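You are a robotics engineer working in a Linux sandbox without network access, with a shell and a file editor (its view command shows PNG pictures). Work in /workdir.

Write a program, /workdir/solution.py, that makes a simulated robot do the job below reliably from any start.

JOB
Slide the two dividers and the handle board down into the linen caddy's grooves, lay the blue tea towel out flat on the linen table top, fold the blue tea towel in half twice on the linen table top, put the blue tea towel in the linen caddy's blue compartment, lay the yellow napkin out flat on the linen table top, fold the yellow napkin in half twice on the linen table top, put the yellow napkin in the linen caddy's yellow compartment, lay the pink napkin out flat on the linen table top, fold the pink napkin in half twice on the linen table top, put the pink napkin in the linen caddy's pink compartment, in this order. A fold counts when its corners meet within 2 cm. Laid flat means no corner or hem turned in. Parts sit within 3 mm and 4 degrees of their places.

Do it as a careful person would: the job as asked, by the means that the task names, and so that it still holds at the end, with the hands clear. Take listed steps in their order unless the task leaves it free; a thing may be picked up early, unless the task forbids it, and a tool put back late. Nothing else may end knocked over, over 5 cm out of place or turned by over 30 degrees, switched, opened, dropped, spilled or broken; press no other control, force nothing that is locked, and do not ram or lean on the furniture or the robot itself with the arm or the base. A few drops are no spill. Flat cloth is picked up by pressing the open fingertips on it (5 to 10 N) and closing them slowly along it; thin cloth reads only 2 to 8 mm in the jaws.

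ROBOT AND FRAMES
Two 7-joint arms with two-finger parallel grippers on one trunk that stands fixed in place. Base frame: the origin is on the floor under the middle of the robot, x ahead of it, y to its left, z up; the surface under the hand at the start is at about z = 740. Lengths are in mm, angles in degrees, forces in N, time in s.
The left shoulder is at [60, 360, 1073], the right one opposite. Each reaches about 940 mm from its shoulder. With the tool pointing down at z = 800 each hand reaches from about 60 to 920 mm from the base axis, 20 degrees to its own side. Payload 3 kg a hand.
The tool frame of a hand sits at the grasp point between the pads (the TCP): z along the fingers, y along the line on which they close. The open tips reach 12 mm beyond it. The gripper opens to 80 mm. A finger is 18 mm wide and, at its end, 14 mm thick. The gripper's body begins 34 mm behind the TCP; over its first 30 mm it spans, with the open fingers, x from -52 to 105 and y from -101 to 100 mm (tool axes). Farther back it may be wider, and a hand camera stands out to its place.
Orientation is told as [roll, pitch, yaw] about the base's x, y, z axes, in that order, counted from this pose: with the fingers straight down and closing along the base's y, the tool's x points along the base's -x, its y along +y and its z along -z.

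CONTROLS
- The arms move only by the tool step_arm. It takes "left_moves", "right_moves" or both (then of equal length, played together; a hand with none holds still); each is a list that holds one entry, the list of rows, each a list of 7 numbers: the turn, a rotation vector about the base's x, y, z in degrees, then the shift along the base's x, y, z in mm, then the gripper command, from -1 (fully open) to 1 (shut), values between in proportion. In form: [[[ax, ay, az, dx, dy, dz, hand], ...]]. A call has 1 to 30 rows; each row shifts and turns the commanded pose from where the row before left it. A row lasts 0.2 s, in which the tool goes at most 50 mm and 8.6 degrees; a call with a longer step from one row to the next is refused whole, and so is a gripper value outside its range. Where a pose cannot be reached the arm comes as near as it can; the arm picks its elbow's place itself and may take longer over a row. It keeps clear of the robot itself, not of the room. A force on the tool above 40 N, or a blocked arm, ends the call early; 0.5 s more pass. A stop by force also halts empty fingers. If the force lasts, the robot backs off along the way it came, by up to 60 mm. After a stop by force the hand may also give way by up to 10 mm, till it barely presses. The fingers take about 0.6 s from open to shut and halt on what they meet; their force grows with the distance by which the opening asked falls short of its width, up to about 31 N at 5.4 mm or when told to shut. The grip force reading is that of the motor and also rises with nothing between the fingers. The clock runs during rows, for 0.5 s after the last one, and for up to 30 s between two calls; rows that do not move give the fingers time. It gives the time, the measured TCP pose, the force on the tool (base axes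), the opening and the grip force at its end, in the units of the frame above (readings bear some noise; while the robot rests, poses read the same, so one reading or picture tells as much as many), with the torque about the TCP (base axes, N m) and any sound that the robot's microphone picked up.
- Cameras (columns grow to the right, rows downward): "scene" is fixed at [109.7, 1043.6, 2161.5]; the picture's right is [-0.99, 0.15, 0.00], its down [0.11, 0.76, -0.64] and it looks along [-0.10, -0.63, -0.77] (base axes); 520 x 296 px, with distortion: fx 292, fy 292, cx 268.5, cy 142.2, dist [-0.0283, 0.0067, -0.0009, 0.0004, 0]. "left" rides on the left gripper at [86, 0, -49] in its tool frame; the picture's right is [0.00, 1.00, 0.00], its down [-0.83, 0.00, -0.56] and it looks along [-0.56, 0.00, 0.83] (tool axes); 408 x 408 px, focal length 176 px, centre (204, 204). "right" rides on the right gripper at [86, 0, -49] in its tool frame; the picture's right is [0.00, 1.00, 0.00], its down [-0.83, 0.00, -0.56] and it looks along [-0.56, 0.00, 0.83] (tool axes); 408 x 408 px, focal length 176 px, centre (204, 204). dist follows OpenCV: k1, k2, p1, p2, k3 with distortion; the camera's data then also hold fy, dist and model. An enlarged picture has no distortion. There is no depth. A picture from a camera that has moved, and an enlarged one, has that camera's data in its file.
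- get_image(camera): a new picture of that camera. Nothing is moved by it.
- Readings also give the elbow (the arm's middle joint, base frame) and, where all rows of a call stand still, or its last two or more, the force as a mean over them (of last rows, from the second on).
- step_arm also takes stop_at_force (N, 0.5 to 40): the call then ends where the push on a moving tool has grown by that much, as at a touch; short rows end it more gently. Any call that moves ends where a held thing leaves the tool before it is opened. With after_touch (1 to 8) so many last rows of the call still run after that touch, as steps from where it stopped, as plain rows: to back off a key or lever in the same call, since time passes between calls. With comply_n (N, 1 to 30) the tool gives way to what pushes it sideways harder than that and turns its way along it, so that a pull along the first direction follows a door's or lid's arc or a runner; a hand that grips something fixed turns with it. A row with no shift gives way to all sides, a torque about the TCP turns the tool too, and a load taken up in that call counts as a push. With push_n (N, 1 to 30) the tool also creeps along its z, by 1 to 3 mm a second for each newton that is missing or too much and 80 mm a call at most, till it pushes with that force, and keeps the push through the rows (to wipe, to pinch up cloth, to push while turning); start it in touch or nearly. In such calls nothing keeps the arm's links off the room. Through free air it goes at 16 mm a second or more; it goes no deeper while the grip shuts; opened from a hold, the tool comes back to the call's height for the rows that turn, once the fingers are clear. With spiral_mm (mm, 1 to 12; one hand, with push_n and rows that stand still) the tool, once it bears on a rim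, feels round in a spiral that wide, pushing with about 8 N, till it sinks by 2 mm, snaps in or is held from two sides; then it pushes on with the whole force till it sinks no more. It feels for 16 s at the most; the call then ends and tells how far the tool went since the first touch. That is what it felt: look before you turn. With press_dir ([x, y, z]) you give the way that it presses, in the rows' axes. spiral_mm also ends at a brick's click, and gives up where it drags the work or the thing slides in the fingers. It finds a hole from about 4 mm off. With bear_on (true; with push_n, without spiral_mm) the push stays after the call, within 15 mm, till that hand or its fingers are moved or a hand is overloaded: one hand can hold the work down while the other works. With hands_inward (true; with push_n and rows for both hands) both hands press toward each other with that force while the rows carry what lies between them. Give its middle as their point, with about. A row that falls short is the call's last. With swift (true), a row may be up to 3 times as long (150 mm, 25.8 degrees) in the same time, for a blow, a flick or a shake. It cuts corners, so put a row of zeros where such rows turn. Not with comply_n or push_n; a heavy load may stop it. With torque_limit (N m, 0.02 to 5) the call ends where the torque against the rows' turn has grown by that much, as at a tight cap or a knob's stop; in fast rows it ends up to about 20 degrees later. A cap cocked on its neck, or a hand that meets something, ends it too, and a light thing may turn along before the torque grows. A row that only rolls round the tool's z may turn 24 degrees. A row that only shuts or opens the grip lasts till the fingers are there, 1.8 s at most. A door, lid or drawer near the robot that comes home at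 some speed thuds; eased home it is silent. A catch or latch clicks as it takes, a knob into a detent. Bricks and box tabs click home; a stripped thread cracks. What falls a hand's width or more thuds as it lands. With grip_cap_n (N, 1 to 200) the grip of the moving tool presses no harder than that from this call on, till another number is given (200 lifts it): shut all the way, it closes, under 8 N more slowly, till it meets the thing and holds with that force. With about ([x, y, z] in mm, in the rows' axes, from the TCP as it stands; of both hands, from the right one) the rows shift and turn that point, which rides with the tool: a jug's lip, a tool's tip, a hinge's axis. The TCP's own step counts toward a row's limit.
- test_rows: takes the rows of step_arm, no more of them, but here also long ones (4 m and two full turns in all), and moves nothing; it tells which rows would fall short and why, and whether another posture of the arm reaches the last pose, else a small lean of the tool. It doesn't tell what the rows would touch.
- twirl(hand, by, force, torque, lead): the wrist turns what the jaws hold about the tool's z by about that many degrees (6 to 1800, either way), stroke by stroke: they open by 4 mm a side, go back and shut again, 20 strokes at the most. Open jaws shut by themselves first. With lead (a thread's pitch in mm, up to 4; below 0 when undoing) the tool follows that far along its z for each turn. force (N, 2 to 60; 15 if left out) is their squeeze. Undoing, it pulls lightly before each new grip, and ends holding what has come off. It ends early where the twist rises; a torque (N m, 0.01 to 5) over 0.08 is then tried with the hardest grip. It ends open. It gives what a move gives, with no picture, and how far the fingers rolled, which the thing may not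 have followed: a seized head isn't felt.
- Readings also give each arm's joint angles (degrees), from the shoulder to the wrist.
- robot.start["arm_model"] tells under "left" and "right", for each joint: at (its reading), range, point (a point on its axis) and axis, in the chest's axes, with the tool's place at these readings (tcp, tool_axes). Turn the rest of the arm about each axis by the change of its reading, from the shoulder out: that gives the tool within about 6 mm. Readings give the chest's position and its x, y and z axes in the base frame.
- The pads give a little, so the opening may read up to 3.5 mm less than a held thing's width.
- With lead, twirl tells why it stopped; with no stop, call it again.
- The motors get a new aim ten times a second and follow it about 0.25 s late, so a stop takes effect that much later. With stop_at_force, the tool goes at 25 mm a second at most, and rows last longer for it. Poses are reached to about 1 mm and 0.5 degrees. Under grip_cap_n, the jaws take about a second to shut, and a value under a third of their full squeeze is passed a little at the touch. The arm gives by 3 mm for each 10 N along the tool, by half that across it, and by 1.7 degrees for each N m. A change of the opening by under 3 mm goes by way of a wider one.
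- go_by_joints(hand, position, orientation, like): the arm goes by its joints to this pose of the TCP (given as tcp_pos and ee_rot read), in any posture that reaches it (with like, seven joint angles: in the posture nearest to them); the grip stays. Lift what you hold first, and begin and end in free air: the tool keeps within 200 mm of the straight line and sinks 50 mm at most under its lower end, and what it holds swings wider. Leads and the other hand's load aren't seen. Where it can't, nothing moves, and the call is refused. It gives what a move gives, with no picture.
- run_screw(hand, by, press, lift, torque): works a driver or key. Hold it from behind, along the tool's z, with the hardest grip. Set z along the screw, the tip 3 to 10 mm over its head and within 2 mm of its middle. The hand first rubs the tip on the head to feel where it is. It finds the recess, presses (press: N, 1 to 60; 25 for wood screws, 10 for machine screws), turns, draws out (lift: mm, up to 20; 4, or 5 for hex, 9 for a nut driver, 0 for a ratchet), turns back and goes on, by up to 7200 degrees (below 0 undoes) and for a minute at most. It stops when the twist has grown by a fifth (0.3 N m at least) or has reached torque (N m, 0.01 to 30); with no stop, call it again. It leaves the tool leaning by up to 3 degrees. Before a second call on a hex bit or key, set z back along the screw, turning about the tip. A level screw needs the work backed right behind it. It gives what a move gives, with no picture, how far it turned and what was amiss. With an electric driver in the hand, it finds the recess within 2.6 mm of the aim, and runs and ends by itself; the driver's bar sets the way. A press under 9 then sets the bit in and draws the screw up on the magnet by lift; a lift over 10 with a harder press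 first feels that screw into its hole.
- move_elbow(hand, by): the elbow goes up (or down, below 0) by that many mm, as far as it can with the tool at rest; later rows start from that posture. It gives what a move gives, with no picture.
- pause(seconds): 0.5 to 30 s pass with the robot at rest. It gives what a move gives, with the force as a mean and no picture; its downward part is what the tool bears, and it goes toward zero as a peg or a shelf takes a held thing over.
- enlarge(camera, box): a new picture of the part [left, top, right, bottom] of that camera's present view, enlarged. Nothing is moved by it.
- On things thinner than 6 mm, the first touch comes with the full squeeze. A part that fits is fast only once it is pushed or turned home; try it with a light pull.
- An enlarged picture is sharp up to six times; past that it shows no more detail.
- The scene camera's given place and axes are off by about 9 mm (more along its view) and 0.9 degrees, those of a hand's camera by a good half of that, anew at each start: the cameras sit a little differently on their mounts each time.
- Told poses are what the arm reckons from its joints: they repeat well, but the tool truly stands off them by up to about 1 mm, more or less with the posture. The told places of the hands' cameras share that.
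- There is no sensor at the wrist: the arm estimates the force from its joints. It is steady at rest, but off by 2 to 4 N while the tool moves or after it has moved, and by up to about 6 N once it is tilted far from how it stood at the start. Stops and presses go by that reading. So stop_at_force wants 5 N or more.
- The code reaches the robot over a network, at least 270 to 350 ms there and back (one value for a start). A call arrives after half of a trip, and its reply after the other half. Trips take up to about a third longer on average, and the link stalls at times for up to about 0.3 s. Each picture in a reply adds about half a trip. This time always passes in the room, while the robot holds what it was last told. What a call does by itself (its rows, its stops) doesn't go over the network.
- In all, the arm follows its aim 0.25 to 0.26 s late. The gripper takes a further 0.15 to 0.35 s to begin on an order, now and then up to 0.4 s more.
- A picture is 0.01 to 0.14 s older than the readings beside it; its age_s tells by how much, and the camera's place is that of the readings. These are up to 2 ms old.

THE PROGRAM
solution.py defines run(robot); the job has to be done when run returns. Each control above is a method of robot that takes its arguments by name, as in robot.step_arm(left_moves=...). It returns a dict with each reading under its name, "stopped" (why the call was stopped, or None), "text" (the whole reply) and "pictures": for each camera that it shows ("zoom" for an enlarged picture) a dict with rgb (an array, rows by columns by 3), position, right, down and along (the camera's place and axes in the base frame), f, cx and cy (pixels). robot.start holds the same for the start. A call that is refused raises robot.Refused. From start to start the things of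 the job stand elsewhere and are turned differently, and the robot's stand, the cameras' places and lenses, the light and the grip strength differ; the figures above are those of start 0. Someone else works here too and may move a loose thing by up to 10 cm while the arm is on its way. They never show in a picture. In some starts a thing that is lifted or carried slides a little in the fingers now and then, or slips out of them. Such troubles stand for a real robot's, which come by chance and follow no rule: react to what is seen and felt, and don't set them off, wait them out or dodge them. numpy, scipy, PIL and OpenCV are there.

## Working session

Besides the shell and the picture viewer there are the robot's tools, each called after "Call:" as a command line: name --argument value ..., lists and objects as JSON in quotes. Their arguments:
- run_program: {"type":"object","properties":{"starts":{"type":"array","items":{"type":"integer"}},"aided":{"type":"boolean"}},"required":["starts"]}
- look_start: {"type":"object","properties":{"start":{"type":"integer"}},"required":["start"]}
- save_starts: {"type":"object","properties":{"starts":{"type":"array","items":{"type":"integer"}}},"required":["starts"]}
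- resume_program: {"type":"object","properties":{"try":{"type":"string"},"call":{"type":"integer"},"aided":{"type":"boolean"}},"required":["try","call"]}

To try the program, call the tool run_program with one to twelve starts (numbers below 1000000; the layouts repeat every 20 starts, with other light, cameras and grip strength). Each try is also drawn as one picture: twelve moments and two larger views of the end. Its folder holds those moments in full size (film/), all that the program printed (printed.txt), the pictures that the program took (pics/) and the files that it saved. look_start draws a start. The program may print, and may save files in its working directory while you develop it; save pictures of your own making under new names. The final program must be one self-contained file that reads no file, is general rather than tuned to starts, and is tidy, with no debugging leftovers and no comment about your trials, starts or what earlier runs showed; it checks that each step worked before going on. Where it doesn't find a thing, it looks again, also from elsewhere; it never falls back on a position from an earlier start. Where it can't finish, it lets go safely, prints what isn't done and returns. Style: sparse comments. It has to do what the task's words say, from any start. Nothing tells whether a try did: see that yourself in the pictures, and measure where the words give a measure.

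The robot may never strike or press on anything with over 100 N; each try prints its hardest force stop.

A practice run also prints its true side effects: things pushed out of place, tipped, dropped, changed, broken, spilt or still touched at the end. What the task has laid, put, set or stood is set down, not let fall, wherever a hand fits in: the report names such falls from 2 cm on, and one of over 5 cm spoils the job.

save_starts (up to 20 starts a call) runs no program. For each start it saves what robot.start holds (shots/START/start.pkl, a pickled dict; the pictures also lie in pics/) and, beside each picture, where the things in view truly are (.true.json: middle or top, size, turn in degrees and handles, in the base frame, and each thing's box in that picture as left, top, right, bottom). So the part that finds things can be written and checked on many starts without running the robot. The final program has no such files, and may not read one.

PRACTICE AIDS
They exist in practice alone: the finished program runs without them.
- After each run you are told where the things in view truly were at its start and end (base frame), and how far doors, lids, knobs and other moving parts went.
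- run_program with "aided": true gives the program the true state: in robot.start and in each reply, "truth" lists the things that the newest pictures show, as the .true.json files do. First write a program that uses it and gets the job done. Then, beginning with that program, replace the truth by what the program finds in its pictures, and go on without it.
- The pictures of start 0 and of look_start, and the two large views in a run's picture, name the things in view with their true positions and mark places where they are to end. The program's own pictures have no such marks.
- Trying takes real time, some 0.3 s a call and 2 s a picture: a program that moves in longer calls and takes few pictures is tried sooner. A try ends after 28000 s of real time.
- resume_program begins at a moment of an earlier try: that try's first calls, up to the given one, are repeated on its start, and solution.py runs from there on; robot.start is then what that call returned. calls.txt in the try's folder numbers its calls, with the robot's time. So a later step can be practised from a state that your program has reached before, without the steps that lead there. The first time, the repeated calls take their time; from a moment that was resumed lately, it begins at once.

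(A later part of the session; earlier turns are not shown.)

```bash
cd /workdir; sed -n 420,640p src/d_cloth.py; cat src/e_run.py; cat exp/k0.py exp/k2.py exp/k3.py exp/k4.py exp/n5.py; cat tools/b.sh tools/build.sh tools/r.sh
```

```text
        return {k: -shape.depth(corner) for k, corner in enumerate(oblong(shape).corners) if -55 < shape.depth(corner) <= -7}

    def best_grasp(self, shape, stale, ear):
        """The most promising grasp in reach and its grips; an ear that lies underneath calls for the edge across from it."""
        def promise(grasp):
            opposite = ear is not None and grasp.whole and (np.mean(grasp.ends, 0) - shape.middle)[0] * (ear - shape.middle)[0] < -6000
            return grasp.score * (5 if opposite else 1) * self.random.lognormal(0, 0.02 + 0.08 * stale)

        for hand in HANDS:
            self.arms.poise(hand, 30)
        for grasp in sorted(self.grasps(shape), key=promise, reverse=True)[:16]:
            grips = self.stance(grasp)
            if grips:
                return grasp, grips
        return None, None

    def lay_flat(self):
        """Spreads the cloth again and again till it lies flat; gives its rectangle."""
        best, stale, stroked = 0.0, 0, {}
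        for _ in range(40):
            shape = self.look()
            if self.is_flat(shape):
                return oblong(shape)
            ears, cover = self.ears(shape), shape.area / (self.cloth.long * self.cloth.short)
            yielding = [k for k, depth in ears.items() if depth < 0.7 * stroked.get(k, np.inf)]
            if yielding:
                stroked[yielding[0]] = ears[yielding[0]]
                self.turn_out(shape, oblong(shape).corners[yielding[0]])
                continue
            ear = oblong(shape).corners[max(ears, key=ears.get)] if ears and cover > 0.93 else None
            stale = 0 if cover > 1.08 * best else stale + 1
            best, grips = max(best, cover), None
            if stale < (9 if cover > 0.8 else 5) and abs(shape.middle[1] - self.lane) < 170:
                grasp, grips = self.best_grasp(shape, stale, ear)
            if not grips:
                self.trail(shape)
                best, stale, stroked = 0.0, 0, {}
            elif self.pinch(grips):
                flip = ear is not None and ear[0] > shape.middle[0] + 60 > np.mean(grasp.ends, 0)[0] + 120
                smooth = grasp.whole and cover > 0.64 and not flip
                holder = min(HANDS, key=lambda hand: norm(grips[hand].at[:2] - grasp.ends[0]))
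                self.tail, stroked = vec(1, 0) if smooth else vec(-1, 0.4 * SIDE[holder] * grasp.side), {}
                (self.smooth if smooth else self.spread)(grips)
        raise Failed(f'the {self.cloth.name} would not lie flat')

    def doubling(self, flat, line, end, out):
        """Grips on the cloth's middle line, way points that lift it by them, and those that lay it down doubled."""
        hang, gap = (self.cloth.long - PINCH) / 2 + 12, flat.depth - 60
        start = -skim_length(hang)

        def stop(run, height, back):
            return pair(end + (0, run - start / 2 - 12), line, gap, TABLE + height, out, back if line else -back)

        lift = [pair(flat.middle, line + flat.facing, gap, TABLE + hang + 35, out), stop(start, hang + 25, 20)]
        lay = [stop(start + 25, hang + 4, 20), stop(start + 130, hang - 20, 20), stop(0, 29, 17)]
        return pair(flat.middle, line + flat.facing, gap, DOWN, out, 0, PINCH), lift, lay

    def line_up(self, flat):
        """Brings the arms into postures in which they can make the first fold; gives its way points, or None."""
        arms = self.arms
        for line, flare in ((0, 70), (180, 70), (0, 130), (180, 130), (0, 10)):
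            arms.rise()
            arms.follow(chain(pair(flat.middle, 90, 400, TABLE + 280, 5, 0, PINCH),
                              pair(flat.middle, 50 + line * 4 / 9, 330, TABLE + 240, 10)))
            for hand in HANDS:
                arms.poise(hand, flare)
            for margin in (25, 50):
                for out in (8, 14, 2):
                    end = vec(self.table.front + margin + self.cloth.short / 2, self.lane)
                    grips, lift, lay = self.doubling(flat, line, end, out)
                    if self.reachable(grips, *lift, *lay):
                        return grips, lift, lay
        return None

    def measure(self, middle, depth, width):
        """The rectangle that the folded cloth covers, or None if it is not of this size."""
        self.place = middle
        found = oblong(self.look(vec(depth / 2 + 45, width / 2 + 45)))
        return found if abs(found.depth - depth) < 16 and abs(found.width - width) < 16 else None

    def fold_once(self, flat):
        """Lifts the flat cloth by its middle line and lays it down doubled, fold to the left; gives its rectangle, or None."""
        arms, cloth = self.arms, self.cloth
        ways = self.line_up(flat)
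        if ways is None or not self.pinch(ways[0]):
            return None
        _, lift, lay = ways
        arms.follow(chain(*lift), step=25, rest=2)
        if not self.holds() or any(arms.off(hand, lift[-1][hand]) > 15 for hand in HANDS):
            return self.put_down()
        arms.follow(chain(*lay), step=15)
        fold = (arms.at('left') + arms.at('right'))[:2] / 2
        self.let_go(HANDS, (0, 25))
        self.stand_off()
        self.tail = vec(0, -1)
        return self.measure(fold + (0, 15 - cloth.long / 4), cloth.short, cloth.long / 2)

    def edge_station(self, width):
        """Where along the table's front edge, and at which lean, the hands can take a hem of this width."""
        arms, table = self.arms, self.table
        offsets = {'left': width / 2 - 30, 'right': 30 - width / 2} if width > 160 else {'right': 0.0}
        y = np.clip(20, table.right + 140, self.left - 140)
        spots = {hand: y + offset for hand, offset in offsets.items()}
        arms.travel(fingertips(spots, table.front + 110, 130, 10, 40))
        for flare in (30, 120):
            for hand in spots:
                arms.poise(hand, flare)
            for lean in (38, 31, 25, 20, 16, 12):
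                if arms.can(chain(*self.clasping(spots, lean)), 50, 8.5):
                    return spots, lean
        raise Failed("the table's front edge is out of reach")

    def clasping(self, spots, lean):
        """Way points in which the rear fingers come up from under an overhanging hem and raise it."""
        edge, tilt = self.table.front + TUNE['edge'], np.radians(lean)
        opening = min(78, 35 / np.sin(tilt))
        deep = opening * np.sin(tilt) - 7
        track = ((-OVERHANG - 6, 40), (-OVERHANG - 6, -deep), (-max(4, OVERHANG - 0.7 * deep * np.tan(tilt)), -deep), (-11, -3), (-3, 3))
        return [fingertips(spots, edge + x, z, lean, opening) for x, z in track]

    def slide(self, hem, inward, length, y):
        """Presses on the folded cloth and slides it till this hem overhangs the table's front edge."""
        arms, inset = self.arms, np.clip(length / 2, 62, 85)
        for hand in ('right', 'left'):
            grip = {hand: Way(raised(hem + along(inward) * inset, DOWN), SQUARE_ON[hand] + (0, 0, inward), 40)}
            goal = vec(self.table.front + TUNE['edge'] - OVERHANG - 3 + inset, y)
            arms.travel(backed(grip, 110))
            if self.reachable(grip, {hand: Way(raised(goal, DOWN), SQUARE_ON[hand])}) and self.touch_down(grip, 6):
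                arms.move({hand: Way(raised(goal, arms.at(hand)[2]), SQUARE_ON[hand])}, step=12, least=int(abs(inward) / 5) + 1)
                arms.rise()
                return True
        return False

    def clasp(self, hem, inward, length, width):
        """Takes all the layers of a hem between the fingers; gives the hands' places along the edge, or None."""
        arms = self.arms
        spots, lean = self.edge_station(width)
        if not self.slide(hem, inward, length, np.mean(list(spots.values()))):
            return None
        self.place = vec(self.table.front + length / 2, np.mean(list(spots.values())))
        spots, lean = self.edge_station(width)
        ways = self.clasping(spots, lean)
        arms.move(ways[0])
        arms.follow(chain(*ways[1:]), step=8, least=2)
        edge, opening = self.table.front + TUNE['edge'], ways[0]['right'].opening
        arms.follow(chain(*[fingertips(spots, edge - 3, 3, lean, w) for w in np.linspace(opening, 9, int(opening / 7))[1:]]), least=2)
        arms.grip(spots, SHUT, rest=2)
        if self.holds(spots):
            return spots
        arms.grip(spots, 40, rest=1)
        self.stand_off()
        return None

    def fold_again(self, half):
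        """Turns the near end of the doubled cloth over onto its far end; gives the packet, or None."""
        arms, reach = self.arms, half.depth / 2 - OVERHANG
        spots = self.clasp(half.corners[[0, 3]].mean(0), half.facing, half.depth, half.width)
        if not spots:
            return None
        edge, end = self.table.front + TUNE['edge'], 2 * reach + TUNE['long']
        track = ((6, 16, 18), (0.45 * reach, 0.5 * reach, 8), (reach - 10, reach - 12, 0), (reach + 20, reach - 18, -8),
                 (end - 40, 40, -16), (end, TUNE['high'], -18))
        arms.follow(chain(*[fingertips(spots, edge + x, z, lean) for x, z, lean in track]), step=12)
        self.let_go(spots, (15, 0))
        self.tail = vec(1, 0)
        return self.measure(vec(edge + reach + half.depth / 4, self.place[1]), half.depth / 2, half.width)

    def stowing(self, length, tilt):
        """Way points that draw the hanging packet over the caddy's wall and lay it in its compartment."""
        caddy, hang = self.table.caddy, length - OVERHANG + TIP
        track = ((160, hang + 70, 0, 0), (140, hang + 35, 0, 0), (70, 0.8 * hang + 25, 10, 0.5), (10, 0.55 * hang + 20, 15, 1),
                 (25 - length / 2, 40, 15, 1))
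        return [Way(raised(placed(caddy, (COMPARTMENTS[self.cloth.colour][0], -y)), TABLE + z),
                    leaning(leaning(vec(0, 0, caddy[2]), along(caddy[2] - 90), lean), along(caddy[2]), tilt * (part if tilt < 0 else 1)))
                for y, z, lean, part in track]

    def stow(self, packet):
        """Carries the packet into its compartment by the side where its hems meet; true if it was let go there."""
        arms, table, hang = self.arms, self.table, packet.width - OVERHANG
        table.refind_caddy()
        routes = (self.stowing(packet.width, tilt) for tilt in (0, -8, 8, 14, -14, 20))
        route = next((r for r in routes if not touches(self.fixtures(), r[-1], 26) and arms.can({'right': r})), None)
        if route is None:
            raise Failed(f'the {self.cloth.colour} compartment is out of reach')
        spots = self.clasp(packet.corners[:2].mean(0), packet.facing + 90, packet.width, packet.depth)
        if not spots:
            return False
        track = ((6, 16, 18), (0.35 * hang, 0.5 * hang, 5), (0.7 * hang, hang, 0), (0.7 * hang, hang + 70, 0))
        arms.follow(chain(*[fingertips(spots, table.front + x, z, lean) for x, z, lean in track]), step=20)
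        if self.holds(spots):
            arms.move({'right': route[0]}, step=25, rest=2)
        if not self.holds(spots):
            self.let_go(spots)
            return False
        arms.follow({'right': route[1:]}, step=15)
        self.let_go(spots, along(table.caddy[2] + 90) * 15)
        return True

    def put_away(self):
        self.choose_lane()
        for _ in range(5):
            strip = self.fold_once(self.lay_flat())
            packet = strip and self.fold_again(strip)
            if packet and self.stow(packet):
                return self.table.filled.append(self.cloth.colour)
        raise Failed(f'the {self.cloth.name} would not fold neatly')


TUNE = dict(edge=4, long=4, iron=5, high=18)


def run(robot):
    arms = Arms(robot)
    eyes = Eyes(robot, arms)
    to_do = [f'fit the {board.name}' for board in BOARDS] + [f'lay out, fold and stow the {cloth.name}' for cloth in CLOTHS]
    try:
        table = Table(arms, eyes)
        fitter = Fitter(arms, eyes, table)
        for board in BOARDS:
            fitter.fit(board)
            del to_do[0]
        for cloth in CLOTHS:
            Linen(cloth, arms, eyes, table, fitter.obstacles).put_away()
            del to_do[0]
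    except (Failed, robot.Refused) as reason:
        print(f'Stopped: {reason}. Not done: {"; ".join(to_do)}.')
    arms.grip(HANDS, 50)
    arms.rise(TABLE + 250)
def C(s):
    t = things(s.cloth.name); return np.array(t[0]['own_corners']) if t else None
def op(s):
    t = things(s.cloth.name); return t[0]['lies_open'] if t else -1
def gaps(s):
    c = C(s); return c is not None and np.round([norm(c[i] - c[j]) for i, j in ((0, 1), (1, 2), (2, 3), (3, 0), (0, 2), (1, 3))]).astype(int).tolist()
def ob(o): return o and f'mid {o.middle.round()} f {o.facing:.0f} d {o.depth:.0f} w {o.width:.0f}'
def on_look(s, sh, *a):
    if D.t > D.cap: raise Failed('too long')
    D.last = (s.plan, sh, f'{s.cloth.colour[0]} {op(s)}', D.n); draw(s.plan, sh, s.cloth.name, [], D.last[2])
    pickle.dump(dict(mount=s.eyes.mount, wood=s.eyes.wood, caddy=s.table.caddy, front=s.table.front, holder=s.table.holder), open('cal.pkl', 'wb'))
    log('look', D.n, s.cloth.colour, f'area {sh.area / s.cloth.long / s.cloth.short:.2f} open {op(s)}')
def pre_pinch(s, grips):
    draw(D.last[0], D.last[1], s.cloth.name, [g.at for g in grips.values()], D.last[2])
def rel(s, facing, origin):
    c = C(s)
    return c is not None and np.round(np.c_[(c[:, :2] - origin) @ along(facing), (c[:, :2] - origin) @ along(facing + 90), c[:, 2] - 740]).astype(int).tolist()
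hook(Linen, 'look', on_look, tag('look'))
hook(Linen, 'pinch', None, pre_pinch)
hook(Linen, 'gather', lambda s, r, g: log(' pinch', s.holds(g), [(h[0], s.arms.width(h), int(w.turn[2]), round(float(s.arms.at(h)[2]))) for h, w in g.items()], D.pressed), lambda s, g: setattr(D, 'pressed', [(round(float(s.arms.force(h)[2])), round(float(s.arms.at(h)[2]), 1)) for h in g]))
hook(Linen, 'stance', lambda s, r, g: log(' grasp', round(float(g.score), 2), int(norm(np.subtract(*g.ends))), 'whole' * g.whole, 'edge' * g.side, 'OK' if r else 'no'))
hook(Linen, 'touch_down', lambda s, r, g, *a: None if r else log(' NO TOUCH', [(s.arms.at(h), w.at, s.arms.force(h)[2]) for h, w in g.items()]))
hook(Linen, 'tighten', lambda s, r, *a: log(' taut', round(r), [s.arms.width(h) for h in HANDS]))
for n in ('turn_out', 'spread', 'smooth', 'trail', 'put_down'): hook(Linen, n, None, lambda s, *a, n=n: log(' ' + n))
hook(Linen, 'choose_lane', lambda s, r: log('LANE', s.cloth.colour, round(s.lane), 'right', round(s.table.right), 'front', round(s.table.front)), tag('lane'))
def on_flat(s, r, sh):
    if sh.area < .9 * s.cloth.long * s.cloth.short: return
    o = oblong(sh); log('FLAT' if r else 'not flat', ob(o), np.linalg.norm(o.corners - np.roll(o.corners, -1, 0), axis=1).round(), np.round([sh.depth(c) for c in o.corners]), 'true', gaps(s), rel(s, o.facing, o.middle))
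hook(Linen, 'is_flat', on_flat)
def on_measure(s, r, *a):
    o = oblong(D.last[1]); log('FOLD', bool(r), ob(o), np.round([D.last[1].depth(c) for c in o.corners]), 'true', gaps(s), rel(s, o.facing, o.middle))
hook(Linen, 'measure', on_measure); hook(Linen, 'shove', None, lambda s, p, by: log('shove', p.round(), round(by)))
def shot(s, h, name):
    p = s.arms.at(h); D.tag = name; v = s.eyes.close_up(h, [p + (x, y, z) for x in (-75, 60) for y in (-70, 70) for z in (20, -25)])
    cv2.imwrite('s%03d_%s.png' % (D.n, name), np.ascontiguousarray(v.rgb[..., ::-1])); log(' ', name, s.arms.width(h), gaps(s), rel(s, 0, p[:2]))
hook(Linen, 'edge_station', lambda s, r, w: log(' station', r[1], np.round(list(r[0].values()))))
hook(Linen, 'clasp', lambda s, r, *a: log(' clasp', bool(r), [s.arms.width(h) for h in HANDS]))
hook(Linen, 'line_up', lambda s, r, f: log(' line_up', r and [(w.at.round(), w.turn.round()) for w in r[2][-1].values()]))
hook(Linen, '__init__', lambda s, *a: setattr(D, 'linen', s))
hook(Arms, 'poise', None, lambda s, h, f=0: log(' poise', f) if h == 'left' and f not in (30, 70) else None)
def on_stow(s, r, *a):
    c = placed(s.table.caddy, (COMPARTMENTS[s.cloth.colour][0], 0)); D.tag = 'stowed'
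    s.eyes.go('right', (min(c[0], 720), c[1] - 20, 1060), SQUARE_ON['right'] + (0, 12, 0)); plan = s.eyes.plan('right', c - 150, c + 150, FLOOR + 4)
    draw(plan, None, s.cloth.name, [], 'stowed'); log('STOW', r, gaps(s), rel(s, 0, c), 'caddy', s.table.caddy)
hook(Linen, 'stow', on_stow)
def tb(board): return things('white divider' if board.height == 40 else 'caddy handle board')
hook(Fitter, 'find', None, tag('find')); hook(Fitter, 'rescue', None, lambda s, b, p, k: log('rescue', b.name, p.round()))
hook(Fitter, 'slide_in', lambda s, r, *a: None if r else log('NOT IN', [s.arms.width(h) for h in HANDS]))
hook(Fitter, 'fit', lambda s, r, b: log('seated', b.name, 'holder', s.table.holder.round(), [t['centre'] for t in things('slotted holder')]))
_run = run
def run(robot):
    robot = Spy(robot); D.cap = 1700; log('layout', layout(robot) if D.truth else '?')
    try: _run(robot)
    except Exception:
        import traceback; log(traceback.format_exc()[-700:]); raise
    log('END')
def dump_boards(a, e, T, F, truth):
    ts = sorted([t for t in truth if 'board' in t['name'] or 'div' in t['name']], key=lambda t: t['centre'][0])
    T.holder = vec(*ts[1]['centre'][:2], wrap(ts[1]['yaw'] + 90, 0, 180))
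    a.move({'left': a.make_room('left', 150)})
    for t, b in zip(ts, BOARDS):
        place = vec(*t['centre'][:2], t['yaw']); h = 'right'
        for lean in (0, 6, 12, 18):
            hold = F.hold_at(h, place, IN_HOLDER, b.height - 7, lean, 20); up = Way(hold.at - tool_axes(hold.turn)[:, 2] * 30 + (0, 0, 70), hold.turn, 28)
            if a.can({h: [up, hold]}): break
        a.follow({h: [up, Way(hold.at - tool_axes(hold.turn)[:, 2] * 30), hold, Way(), Way(opening=SHUT)]}, step=30)
        a.follow({h: [Way(hold.at + (0, 0, 40)), Way(hold.at + (-40, 0, 140)), Way((400, T.right - 450, 900), SQUARE_ON[h]), Way(opening=40)]})
def dump_cloth(a, T, truth, cloth):
    c = vec(*things(cloth.name, truth)[0]['centre']); h = 'left' if cloth is CLOTHS[1] else 'right'
    a.travel({h: Way((*c[:2], 860), vec(0, 0, 0), 80)}); a.move({h: Way((*c[:2], 758))}); a.grip([h], SHUT); a.shift([h], (0, 0, 300))
    a.move({h: Way((max(300, T.front - 200), -SIDE[h] * -700 if h == 'left' else T.right - 480, 1050), SQUARE_ON[h])}); a.grip([h], 80)
def run(robot):
    robot = Spy(robot); D.cap = CAP; k = layout(robot); which = WHICH(k); log('layout', k); truth = robot.start['truth']
    a = Arms(robot); e = Eyes(robot, a)
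    try:
        T = Table(a, e); F = Fitter(a, e, T); dump_boards(a, e, T, F, truth)
        for c in CLOTHS[:which]: dump_cloth(a, T, truth, c)
        Linen(CLOTHS[which], a, e, T, F.obstacles).put_away()
    except Failed as f: log('FAILED', f)
    except Exception:
        import traceback; log(traceback.format_exc()[-700:])
    log('END')
CAP = 560; WHICH = lambda k: {9: 0, 10: 2, 1: 1, 4: 2, 13: 1, 5: 0, 2: 0, 0: 1, 15: 2, 11: 0, 7: 2, 3: 1}[k]
def jaws(L, name, h='right', pic=True):
    p = L.arms.at(h); snap(L.eyes, h, [p + (x, y, z) for x in (-55, 65) for y in (-60, 60) for z in (25, -30)], name)
    log(' ', name, round(p[0] - L.table.front), L.arms.width(h), rel(L, 0, vec(L.table.front, p[1])))
def watch(L):
    follow = Arms.follow
    def f(a, ways, step=45.0, least=1, rest=0, **o):
        n = len(next(iter(ways.values()))); first = next(iter(ways.values()))[0]
        if step == 8 and least == 2 and not D.over: jaws(L, 'before')
        r = follow(a, ways, step, least, rest, **o)
        if step == 12 and n == 6: jaws(L, 'over'); D.over = 1
        elif D.over == 1 and first.opening: jaws(L, 'opened'); D.over = 2
        elif D.over == 2: jaws(L, 'lifted'); D.over = 3
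        elif rest == 2 and n == 1 and first.opening == SHUT and a.at('right')[0] < L.table.front + 15 and not D.over: jaws(L, 'shut')
        return r
    Arms.follow = f
D.over = 0
def run(robot):
    robot = Spy(robot); t = robot.start['time_s']; k = 0 if t < 400 else 1 if t < 500 else 2
    a, e, T, F, L = setup(robot, k, k); watch(L)
    try:
        half = L.fold_once(L.lay_flat()); packet = half and L.fold_again(half)
    except Failed as f: log('FAILED', f)
    except Exception:
        import traceback; log(traceback.format_exc()[-700:])
#!/bin/sh
cd /workdir; cat src/*.py exp/dbg.py "$@" > solution.py; python3 -m py_compile solution.py
#!/bin/sh
# build.sh [experiment file]: the sources, plus the debug hooks and an experiment if given
cd /workdir
if [ -n "$1" ]; then cat src/*.py exp/dbg.py "$1" > solution.py; else cat src/*.py > solution.py; fi
python3 -m py_compile solution.py
#!/bin/sh
# shows the newest run's log and snapshots
cd /workdir; d=$(ls -d runs/* | tail -1); date +%T; echo $d; cut -c7- $d/log.txt | cut -c1-230; python3 tools/mont.py view/a.png ${1:-5} ${2:-300} $(ls $d/s*_*.png 2>/dev/null) $(ls $d/v*.png | tail -${3:-1})
```

```bash
cd /workdir; cat src/c1_caddy.py; cat exp/cal.py | cut -c1-250; cat exp/n3.py
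```

```text
FLOOR = TABLE + 8
RIM = TABLE + 48
CADDY = vec(262, 125)
PATCH = vec(50, 85)
MOUNT_DOUBT = vec(4, 4, 8, 0.6, 0.6, 0.6)
# Each compartment's place along the caddy, and its patch's tint against the caddy's green.
COMPARTMENTS = {'yellow': (-166.0, vec(0.24, -0.44)), 'blue': (0.0, vec(-0.17, 0.39)), 'pink': (166.0, vec(0.44, 0.19))}
# The gripper's body, back, camera and wrist: their span in the tool's x, half width and end in z.
HAND_PARTS = ((-24, 24, 101, -34), (-52, 0, 18, -34), (0, 105, 18, -40), (-70, 105, 101, -100))
SQUARE = np.array([(-1, -1), (1, -1), (1, 1), (-1, 1)], float)


def placed(pose, points):
    """Points given in the frame (x, y, heading), in the base frame."""
    points = np.asarray(points, float)
    return pose[:2] + points[..., :1] * along(pose[2]) + points[..., 1:2] * along(pose[2] + 90)


def raised(points, z):
    points = np.asarray(points, float)[..., :2]
    return np.concatenate([points, np.full(points.shape[:-1] + (1,), z)], -1)


def strung(*points):
    """Points every few mm along the line through these."""
    return np.concatenate([np.linspace(a, b, int(norm(np.subtract(a, b)) / 4) + 2) for a, b in zip(points, points[1:])])


def touches(points, way, opening, margin=4.0):
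    """True if the hand would touch the table or one of these points on its way in to this way point."""
    axes = tool_axes(way.turn)
    x, y, z = ((points - way.at) @ axes).T
    hit = (np.abs(x) < 9 + margin) & (np.abs(y) < opening / 2 + 18 + margin - 0.3 * z) & (z < TIP + margin / 2)
    for first, last, half, depth in HAND_PARTS:
        hit |= (x > first - margin) & (x < last + margin) & (np.abs(y) < half + margin) & (z < margin + depth)
        hit |= min((way.at + axes @ (a, b, depth))[2] for a in (first, last) for b in (-half, half)) < TABLE + margin
    return bool(hit.any())


def spot_caddy(view):
    """The caddy's rough pose from its three patches, or None."""
    plan = Plan(view, (100, -800), (1200, 400), FLOOR, 4)
    tint = np.where(plan.seen[..., None], cv2.blur(chroma(plan.rgb), (7, 7)), np.nan)
    best, pose = 0.45, None
    for angle in range(-30, 31, 4):
        def seen_at(*point):
            return np.roll(tint, -np.rint(placed(vec(0, 0, angle), point) / 4).astype(int), (0, 1))

        shares = []
        for place, contrast in COMPARTMENTS.values():
            for x, y in SQUARE:
                step = seen_at(place + 24 * x, 55 * y) - seen_at(place + 70 * x, 55 * y)
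                shares.append(np.clip(1 - np.linalg.norm(step - contrast, axis=-1) / norm(contrast), 0, 1))
        score = cv2.blur(np.nan_to_num(shares).mean(0), (3, 13))
        if score.max() > best:
            best, pose = score.max(), vec(*plan.xy[np.unravel_index(score.argmax(), score.shape)], angle)
    return pose


def patch_levels(view, covered=()):
    tint = chroma(view.rgb, 0.7)
    return {colour: tint @ contrast / (contrast @ contrast)
            for colour, (_, contrast) in COMPARTMENTS.items() if colour not in covered}


def patches(view, levels, pose):
    """The scene of the coloured patches in one view."""
    return [(view, raised(placed(pose, SQUARE * PATCH + (COMPARTMENTS[colour][0], 0)), FLOOR), level)
            for colour, level in levels.items()]


class Table:
    """Where the caddy stands and which part of the table top is free to work on."""

    def __init__(self, arms, eyes):
        self.arms, self.eyes = arms, eyes
        self.filled, self.holder = [], None
        self.caddy = self.find_caddy()
        views = self.calibrate()
        self.front = self.front_edge(views['right'][::2])
        self.back = self.front + 325
        for hand in HANDS:
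            plan = Plan(views[hand][0], (self.front + 10, self.right + 15), (self.back, self.right + 300), TABLE, 2)
            eyes.wood[hand] = commonest(chroma(plan.rgb)[plan.seen])

    @property
    def right(self):
        return placed(self.caddy, SQUARE * CADDY)[:, 1].max()

    def fixtures(self):
        """Points along the top edges of the caddy and of the leaflet behind the work place."""
        rim = strung(*raised(placed(self.caddy, SQUARE[[0, 1, 2, 3, 0]] * CADDY), RIM))
        handle = strung(*raised(placed(self.caddy, [(CADDY[0] - 8, -100), (CADDY[0] - 8, 100)]), RIM + 30))
        leaflet = [strung((self.front + 495, self.right + 90, z), (self.front + 495, self.right + 560, z))
                   for z in np.arange(TABLE, TABLE + 280, 20)]
        return np.concatenate([rim, handle, *leaflet])

    def find_caddy(self):
        pose = spot_caddy(View(self.arms.robot.start['pictures']['right']))
        for camera in ((420, -380, 1180), (600, -300, 1180), (350, -150, 1180)):
            if pose is None:
                self.eyes.go('right', camera, vec(0, 15, 0))
                pose = spot_caddy(self.eyes.whole('right'))
        if pose is None:
            raise Failed('the caddy is not to be seen')
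        return pose

    def calibrate(self):
        """Measures the caddy's pose and both cameras' mounts from several sides; gives the views."""
        x, y, _ = self.caddy
        stations = {'right': [((x - 200, y + 50, 1050), (0, 18, 0)), ((x - 80, y - 70, 990), (0, 14, 90)),
                              ((x, y - 20, 1040), (0, 10, 160))],
                    'left': [((x - 240, max(y + 210, -170), 1080), (0, 0, -55)),
                             ((x - 80, max(y + 250, -110), 1100), (0, 0, -115))]}
        views = {hand: [] for hand in HANDS}
        for hand, poses in stations.items():
            for camera, turn in poses:
                self.eyes.go(hand, camera, vec(*turn))
                views[hand].append(self.eyes.whole(hand))
        levels = {view: patch_levels(view) for hand in HANDS for view in views[hand]}

        def scene(values):
            items = []
            for hand, mount in zip(HANDS, values[3:].reshape(2, 6)):
                for view in views[hand]:
                    view.correct(mount)
                    items += patches(view, levels[view], values[:3])
            return items

        found, agreeing = fit_outlines(np.r_[self.caddy, np.zeros(12)], np.r_[30, 30, 10, MOUNT_DOUBT, MOUNT_DOUBT],
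                                       scene, (24, 12, 5, 3))
        if agreeing < 400:
            raise Failed('the caddy could not be measured')
        self.caddy = found[:3]
        self.eyes.mount = dict(zip(HANDS, found[3:].reshape(2, 6)))
        return views

    def front_edge(self, views):
        """The table's near edge: where it cuts off the dark stand of the robot in every view."""
        end = placed(self.caddy, SQUARE * CADDY)[:, 0].min()
        steps = []
        for view in views:
            plan = Plan(view, (end - 150, self.caddy[1] - 100), (end - 4, self.caddy[1] + 280), TABLE)
            light = plan.rgb[..., 0] / (plan.rgb[-10:, :, 0].mean() + 1)
            both = plan.seen[6:] & plan.seen[:-6]
            steps.append(((light[6:] - light[:-6]) * both).mean(1))
        return plan.low[0] + 3 + int(np.argmax(np.min(steps, 0)))

    def measure_caddy(self, hand):
        """Updates the caddy's pose from where the hand stands; true if the patches were seen."""
        view = self.eyes.whole(hand)
        levels, mount = patch_levels(view, self.filled), self.eyes.mount[hand]

        def scene(values):
            view.correct(mount + np.r_[view.told[1][2] * values[3], 0, 0, 0])
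            return patches(view, levels, values[:3])

        found, agreeing = fit_outlines(np.r_[self.caddy, 0], (20, 20, 5, 1), scene, (16, 6, 2.5))
        if agreeing > 55:
            self.caddy = found[:3]
        return agreeing > 55

    def refind_caddy(self):
        for aside in ((-110, -60), (0, -20), (-180, 30)):
            self.eyes.go('right', raised(self.caddy[:2] + aside, 1100), vec(0, 15, 90))
            if self.measure_caddy('right'):
                return
            pose = spot_caddy(self.eyes.whole('right'))
            if pose is not None:
                self.caddy = pose
        raise Failed('the caddy is not to be seen')
CAL = [{'mount': {'left': [-0.692, 1.847, 8.114, -0.488, -0.011, -0.486], 'right': [-3.477, 4.802, 6.544, 0.113, 0.013, -0.296]}, 'wood': {'left': [0.27, -0.27], 'right': [0.23, -0.23]}, 'caddy': [625.68, -493.0, 0.42], 'front': 322.7638385376595, 'h

def setup(robot, which, index=0):
    c = CAL[index]; a = Arms(robot); e = Eyes(robot, a); D.cap = 1e9
    e.mount = {h: np.array(v) for h, v in c['mount'].items()}; e.wood = {h: np.array(v) for h, v in c['wood'].items()}
    T = Table.__new__(Table); T.arms, T.eyes, T.filled, T.holder, T.caddy, T.front = a, e, [], np.array(c['holder']), np.array(c['caddy']), c['front']; T.back = T.front + 325
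    F = Fitter(a, e, T); L = Linen(CLOTHS[which], a, e, T, F.obstacles); L.lane = c['lane']; L.left = L.lane + 230; L.place = vec(T.front + 170, L.lane)
    return a, e, T, F, L
def snap(e, hand, points, name):
    v = e.close_up(hand, points); cv2.imwrite('s%03d_%s.png' % (D.n, name), np.ascontiguousarray(v.rgb[..., ::-1])); return v
def jaws(L, name, h='right'):
    p = L.arms.at(h); snap(L.eyes, h, [p + (x, y, z) for x in (-55, 65) for y in (-60, 60) for z in (25, -30)], name)
    log(' ', name, [L.arms.width(k) for k in HANDS], gaps(L), rel(L, 0, vec(L.table.front, p[1])))
def watch(L):
    follow, grip = Arms.follow, Arms.grip
    def f(a, ways, step=45.0, least=1, rest=0, **o):
        if step == 8 and least == 2:
            follow(a, {h: w[:2] for h, w in ways.items()}, step, least); jaws(L, 'under'); r = follow(a, {h: w[2:] for h, w in ways.items()}, step, least); jaws(L, 'raised'); return r
        r = follow(a, ways, step, least, rest, **o); n = len(next(iter(ways.values())))
        if step == 12 and n == 6: jaws(L, 'over')
        if step == 8 and n == 1: jaws(L, 'wiped')
        if rest == 2 and n == 1 and next(iter(ways.values()))[0].opening == SHUT and a.at('right')[0] < L.table.front + 15: jaws(L, 'shut')
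        return r
    Arms.follow = f
def run(robot):
    robot = Spy(robot); a, e, T, F, L = setup(robot, WHICH, IDX); watch(L)
    try:
        flat = oblong(L.look()); log('flat', ob(flat), gaps(L))
        half = L.fold_once(flat); packet = half and L.fold_again(half)
        if packet: L.stow(packet)
    except Failed as f: log('FAILED', f)
    except Exception:
        import traceback; log(traceback.format_exc()[-700:])
WHICH, IDX = 0, 0
```

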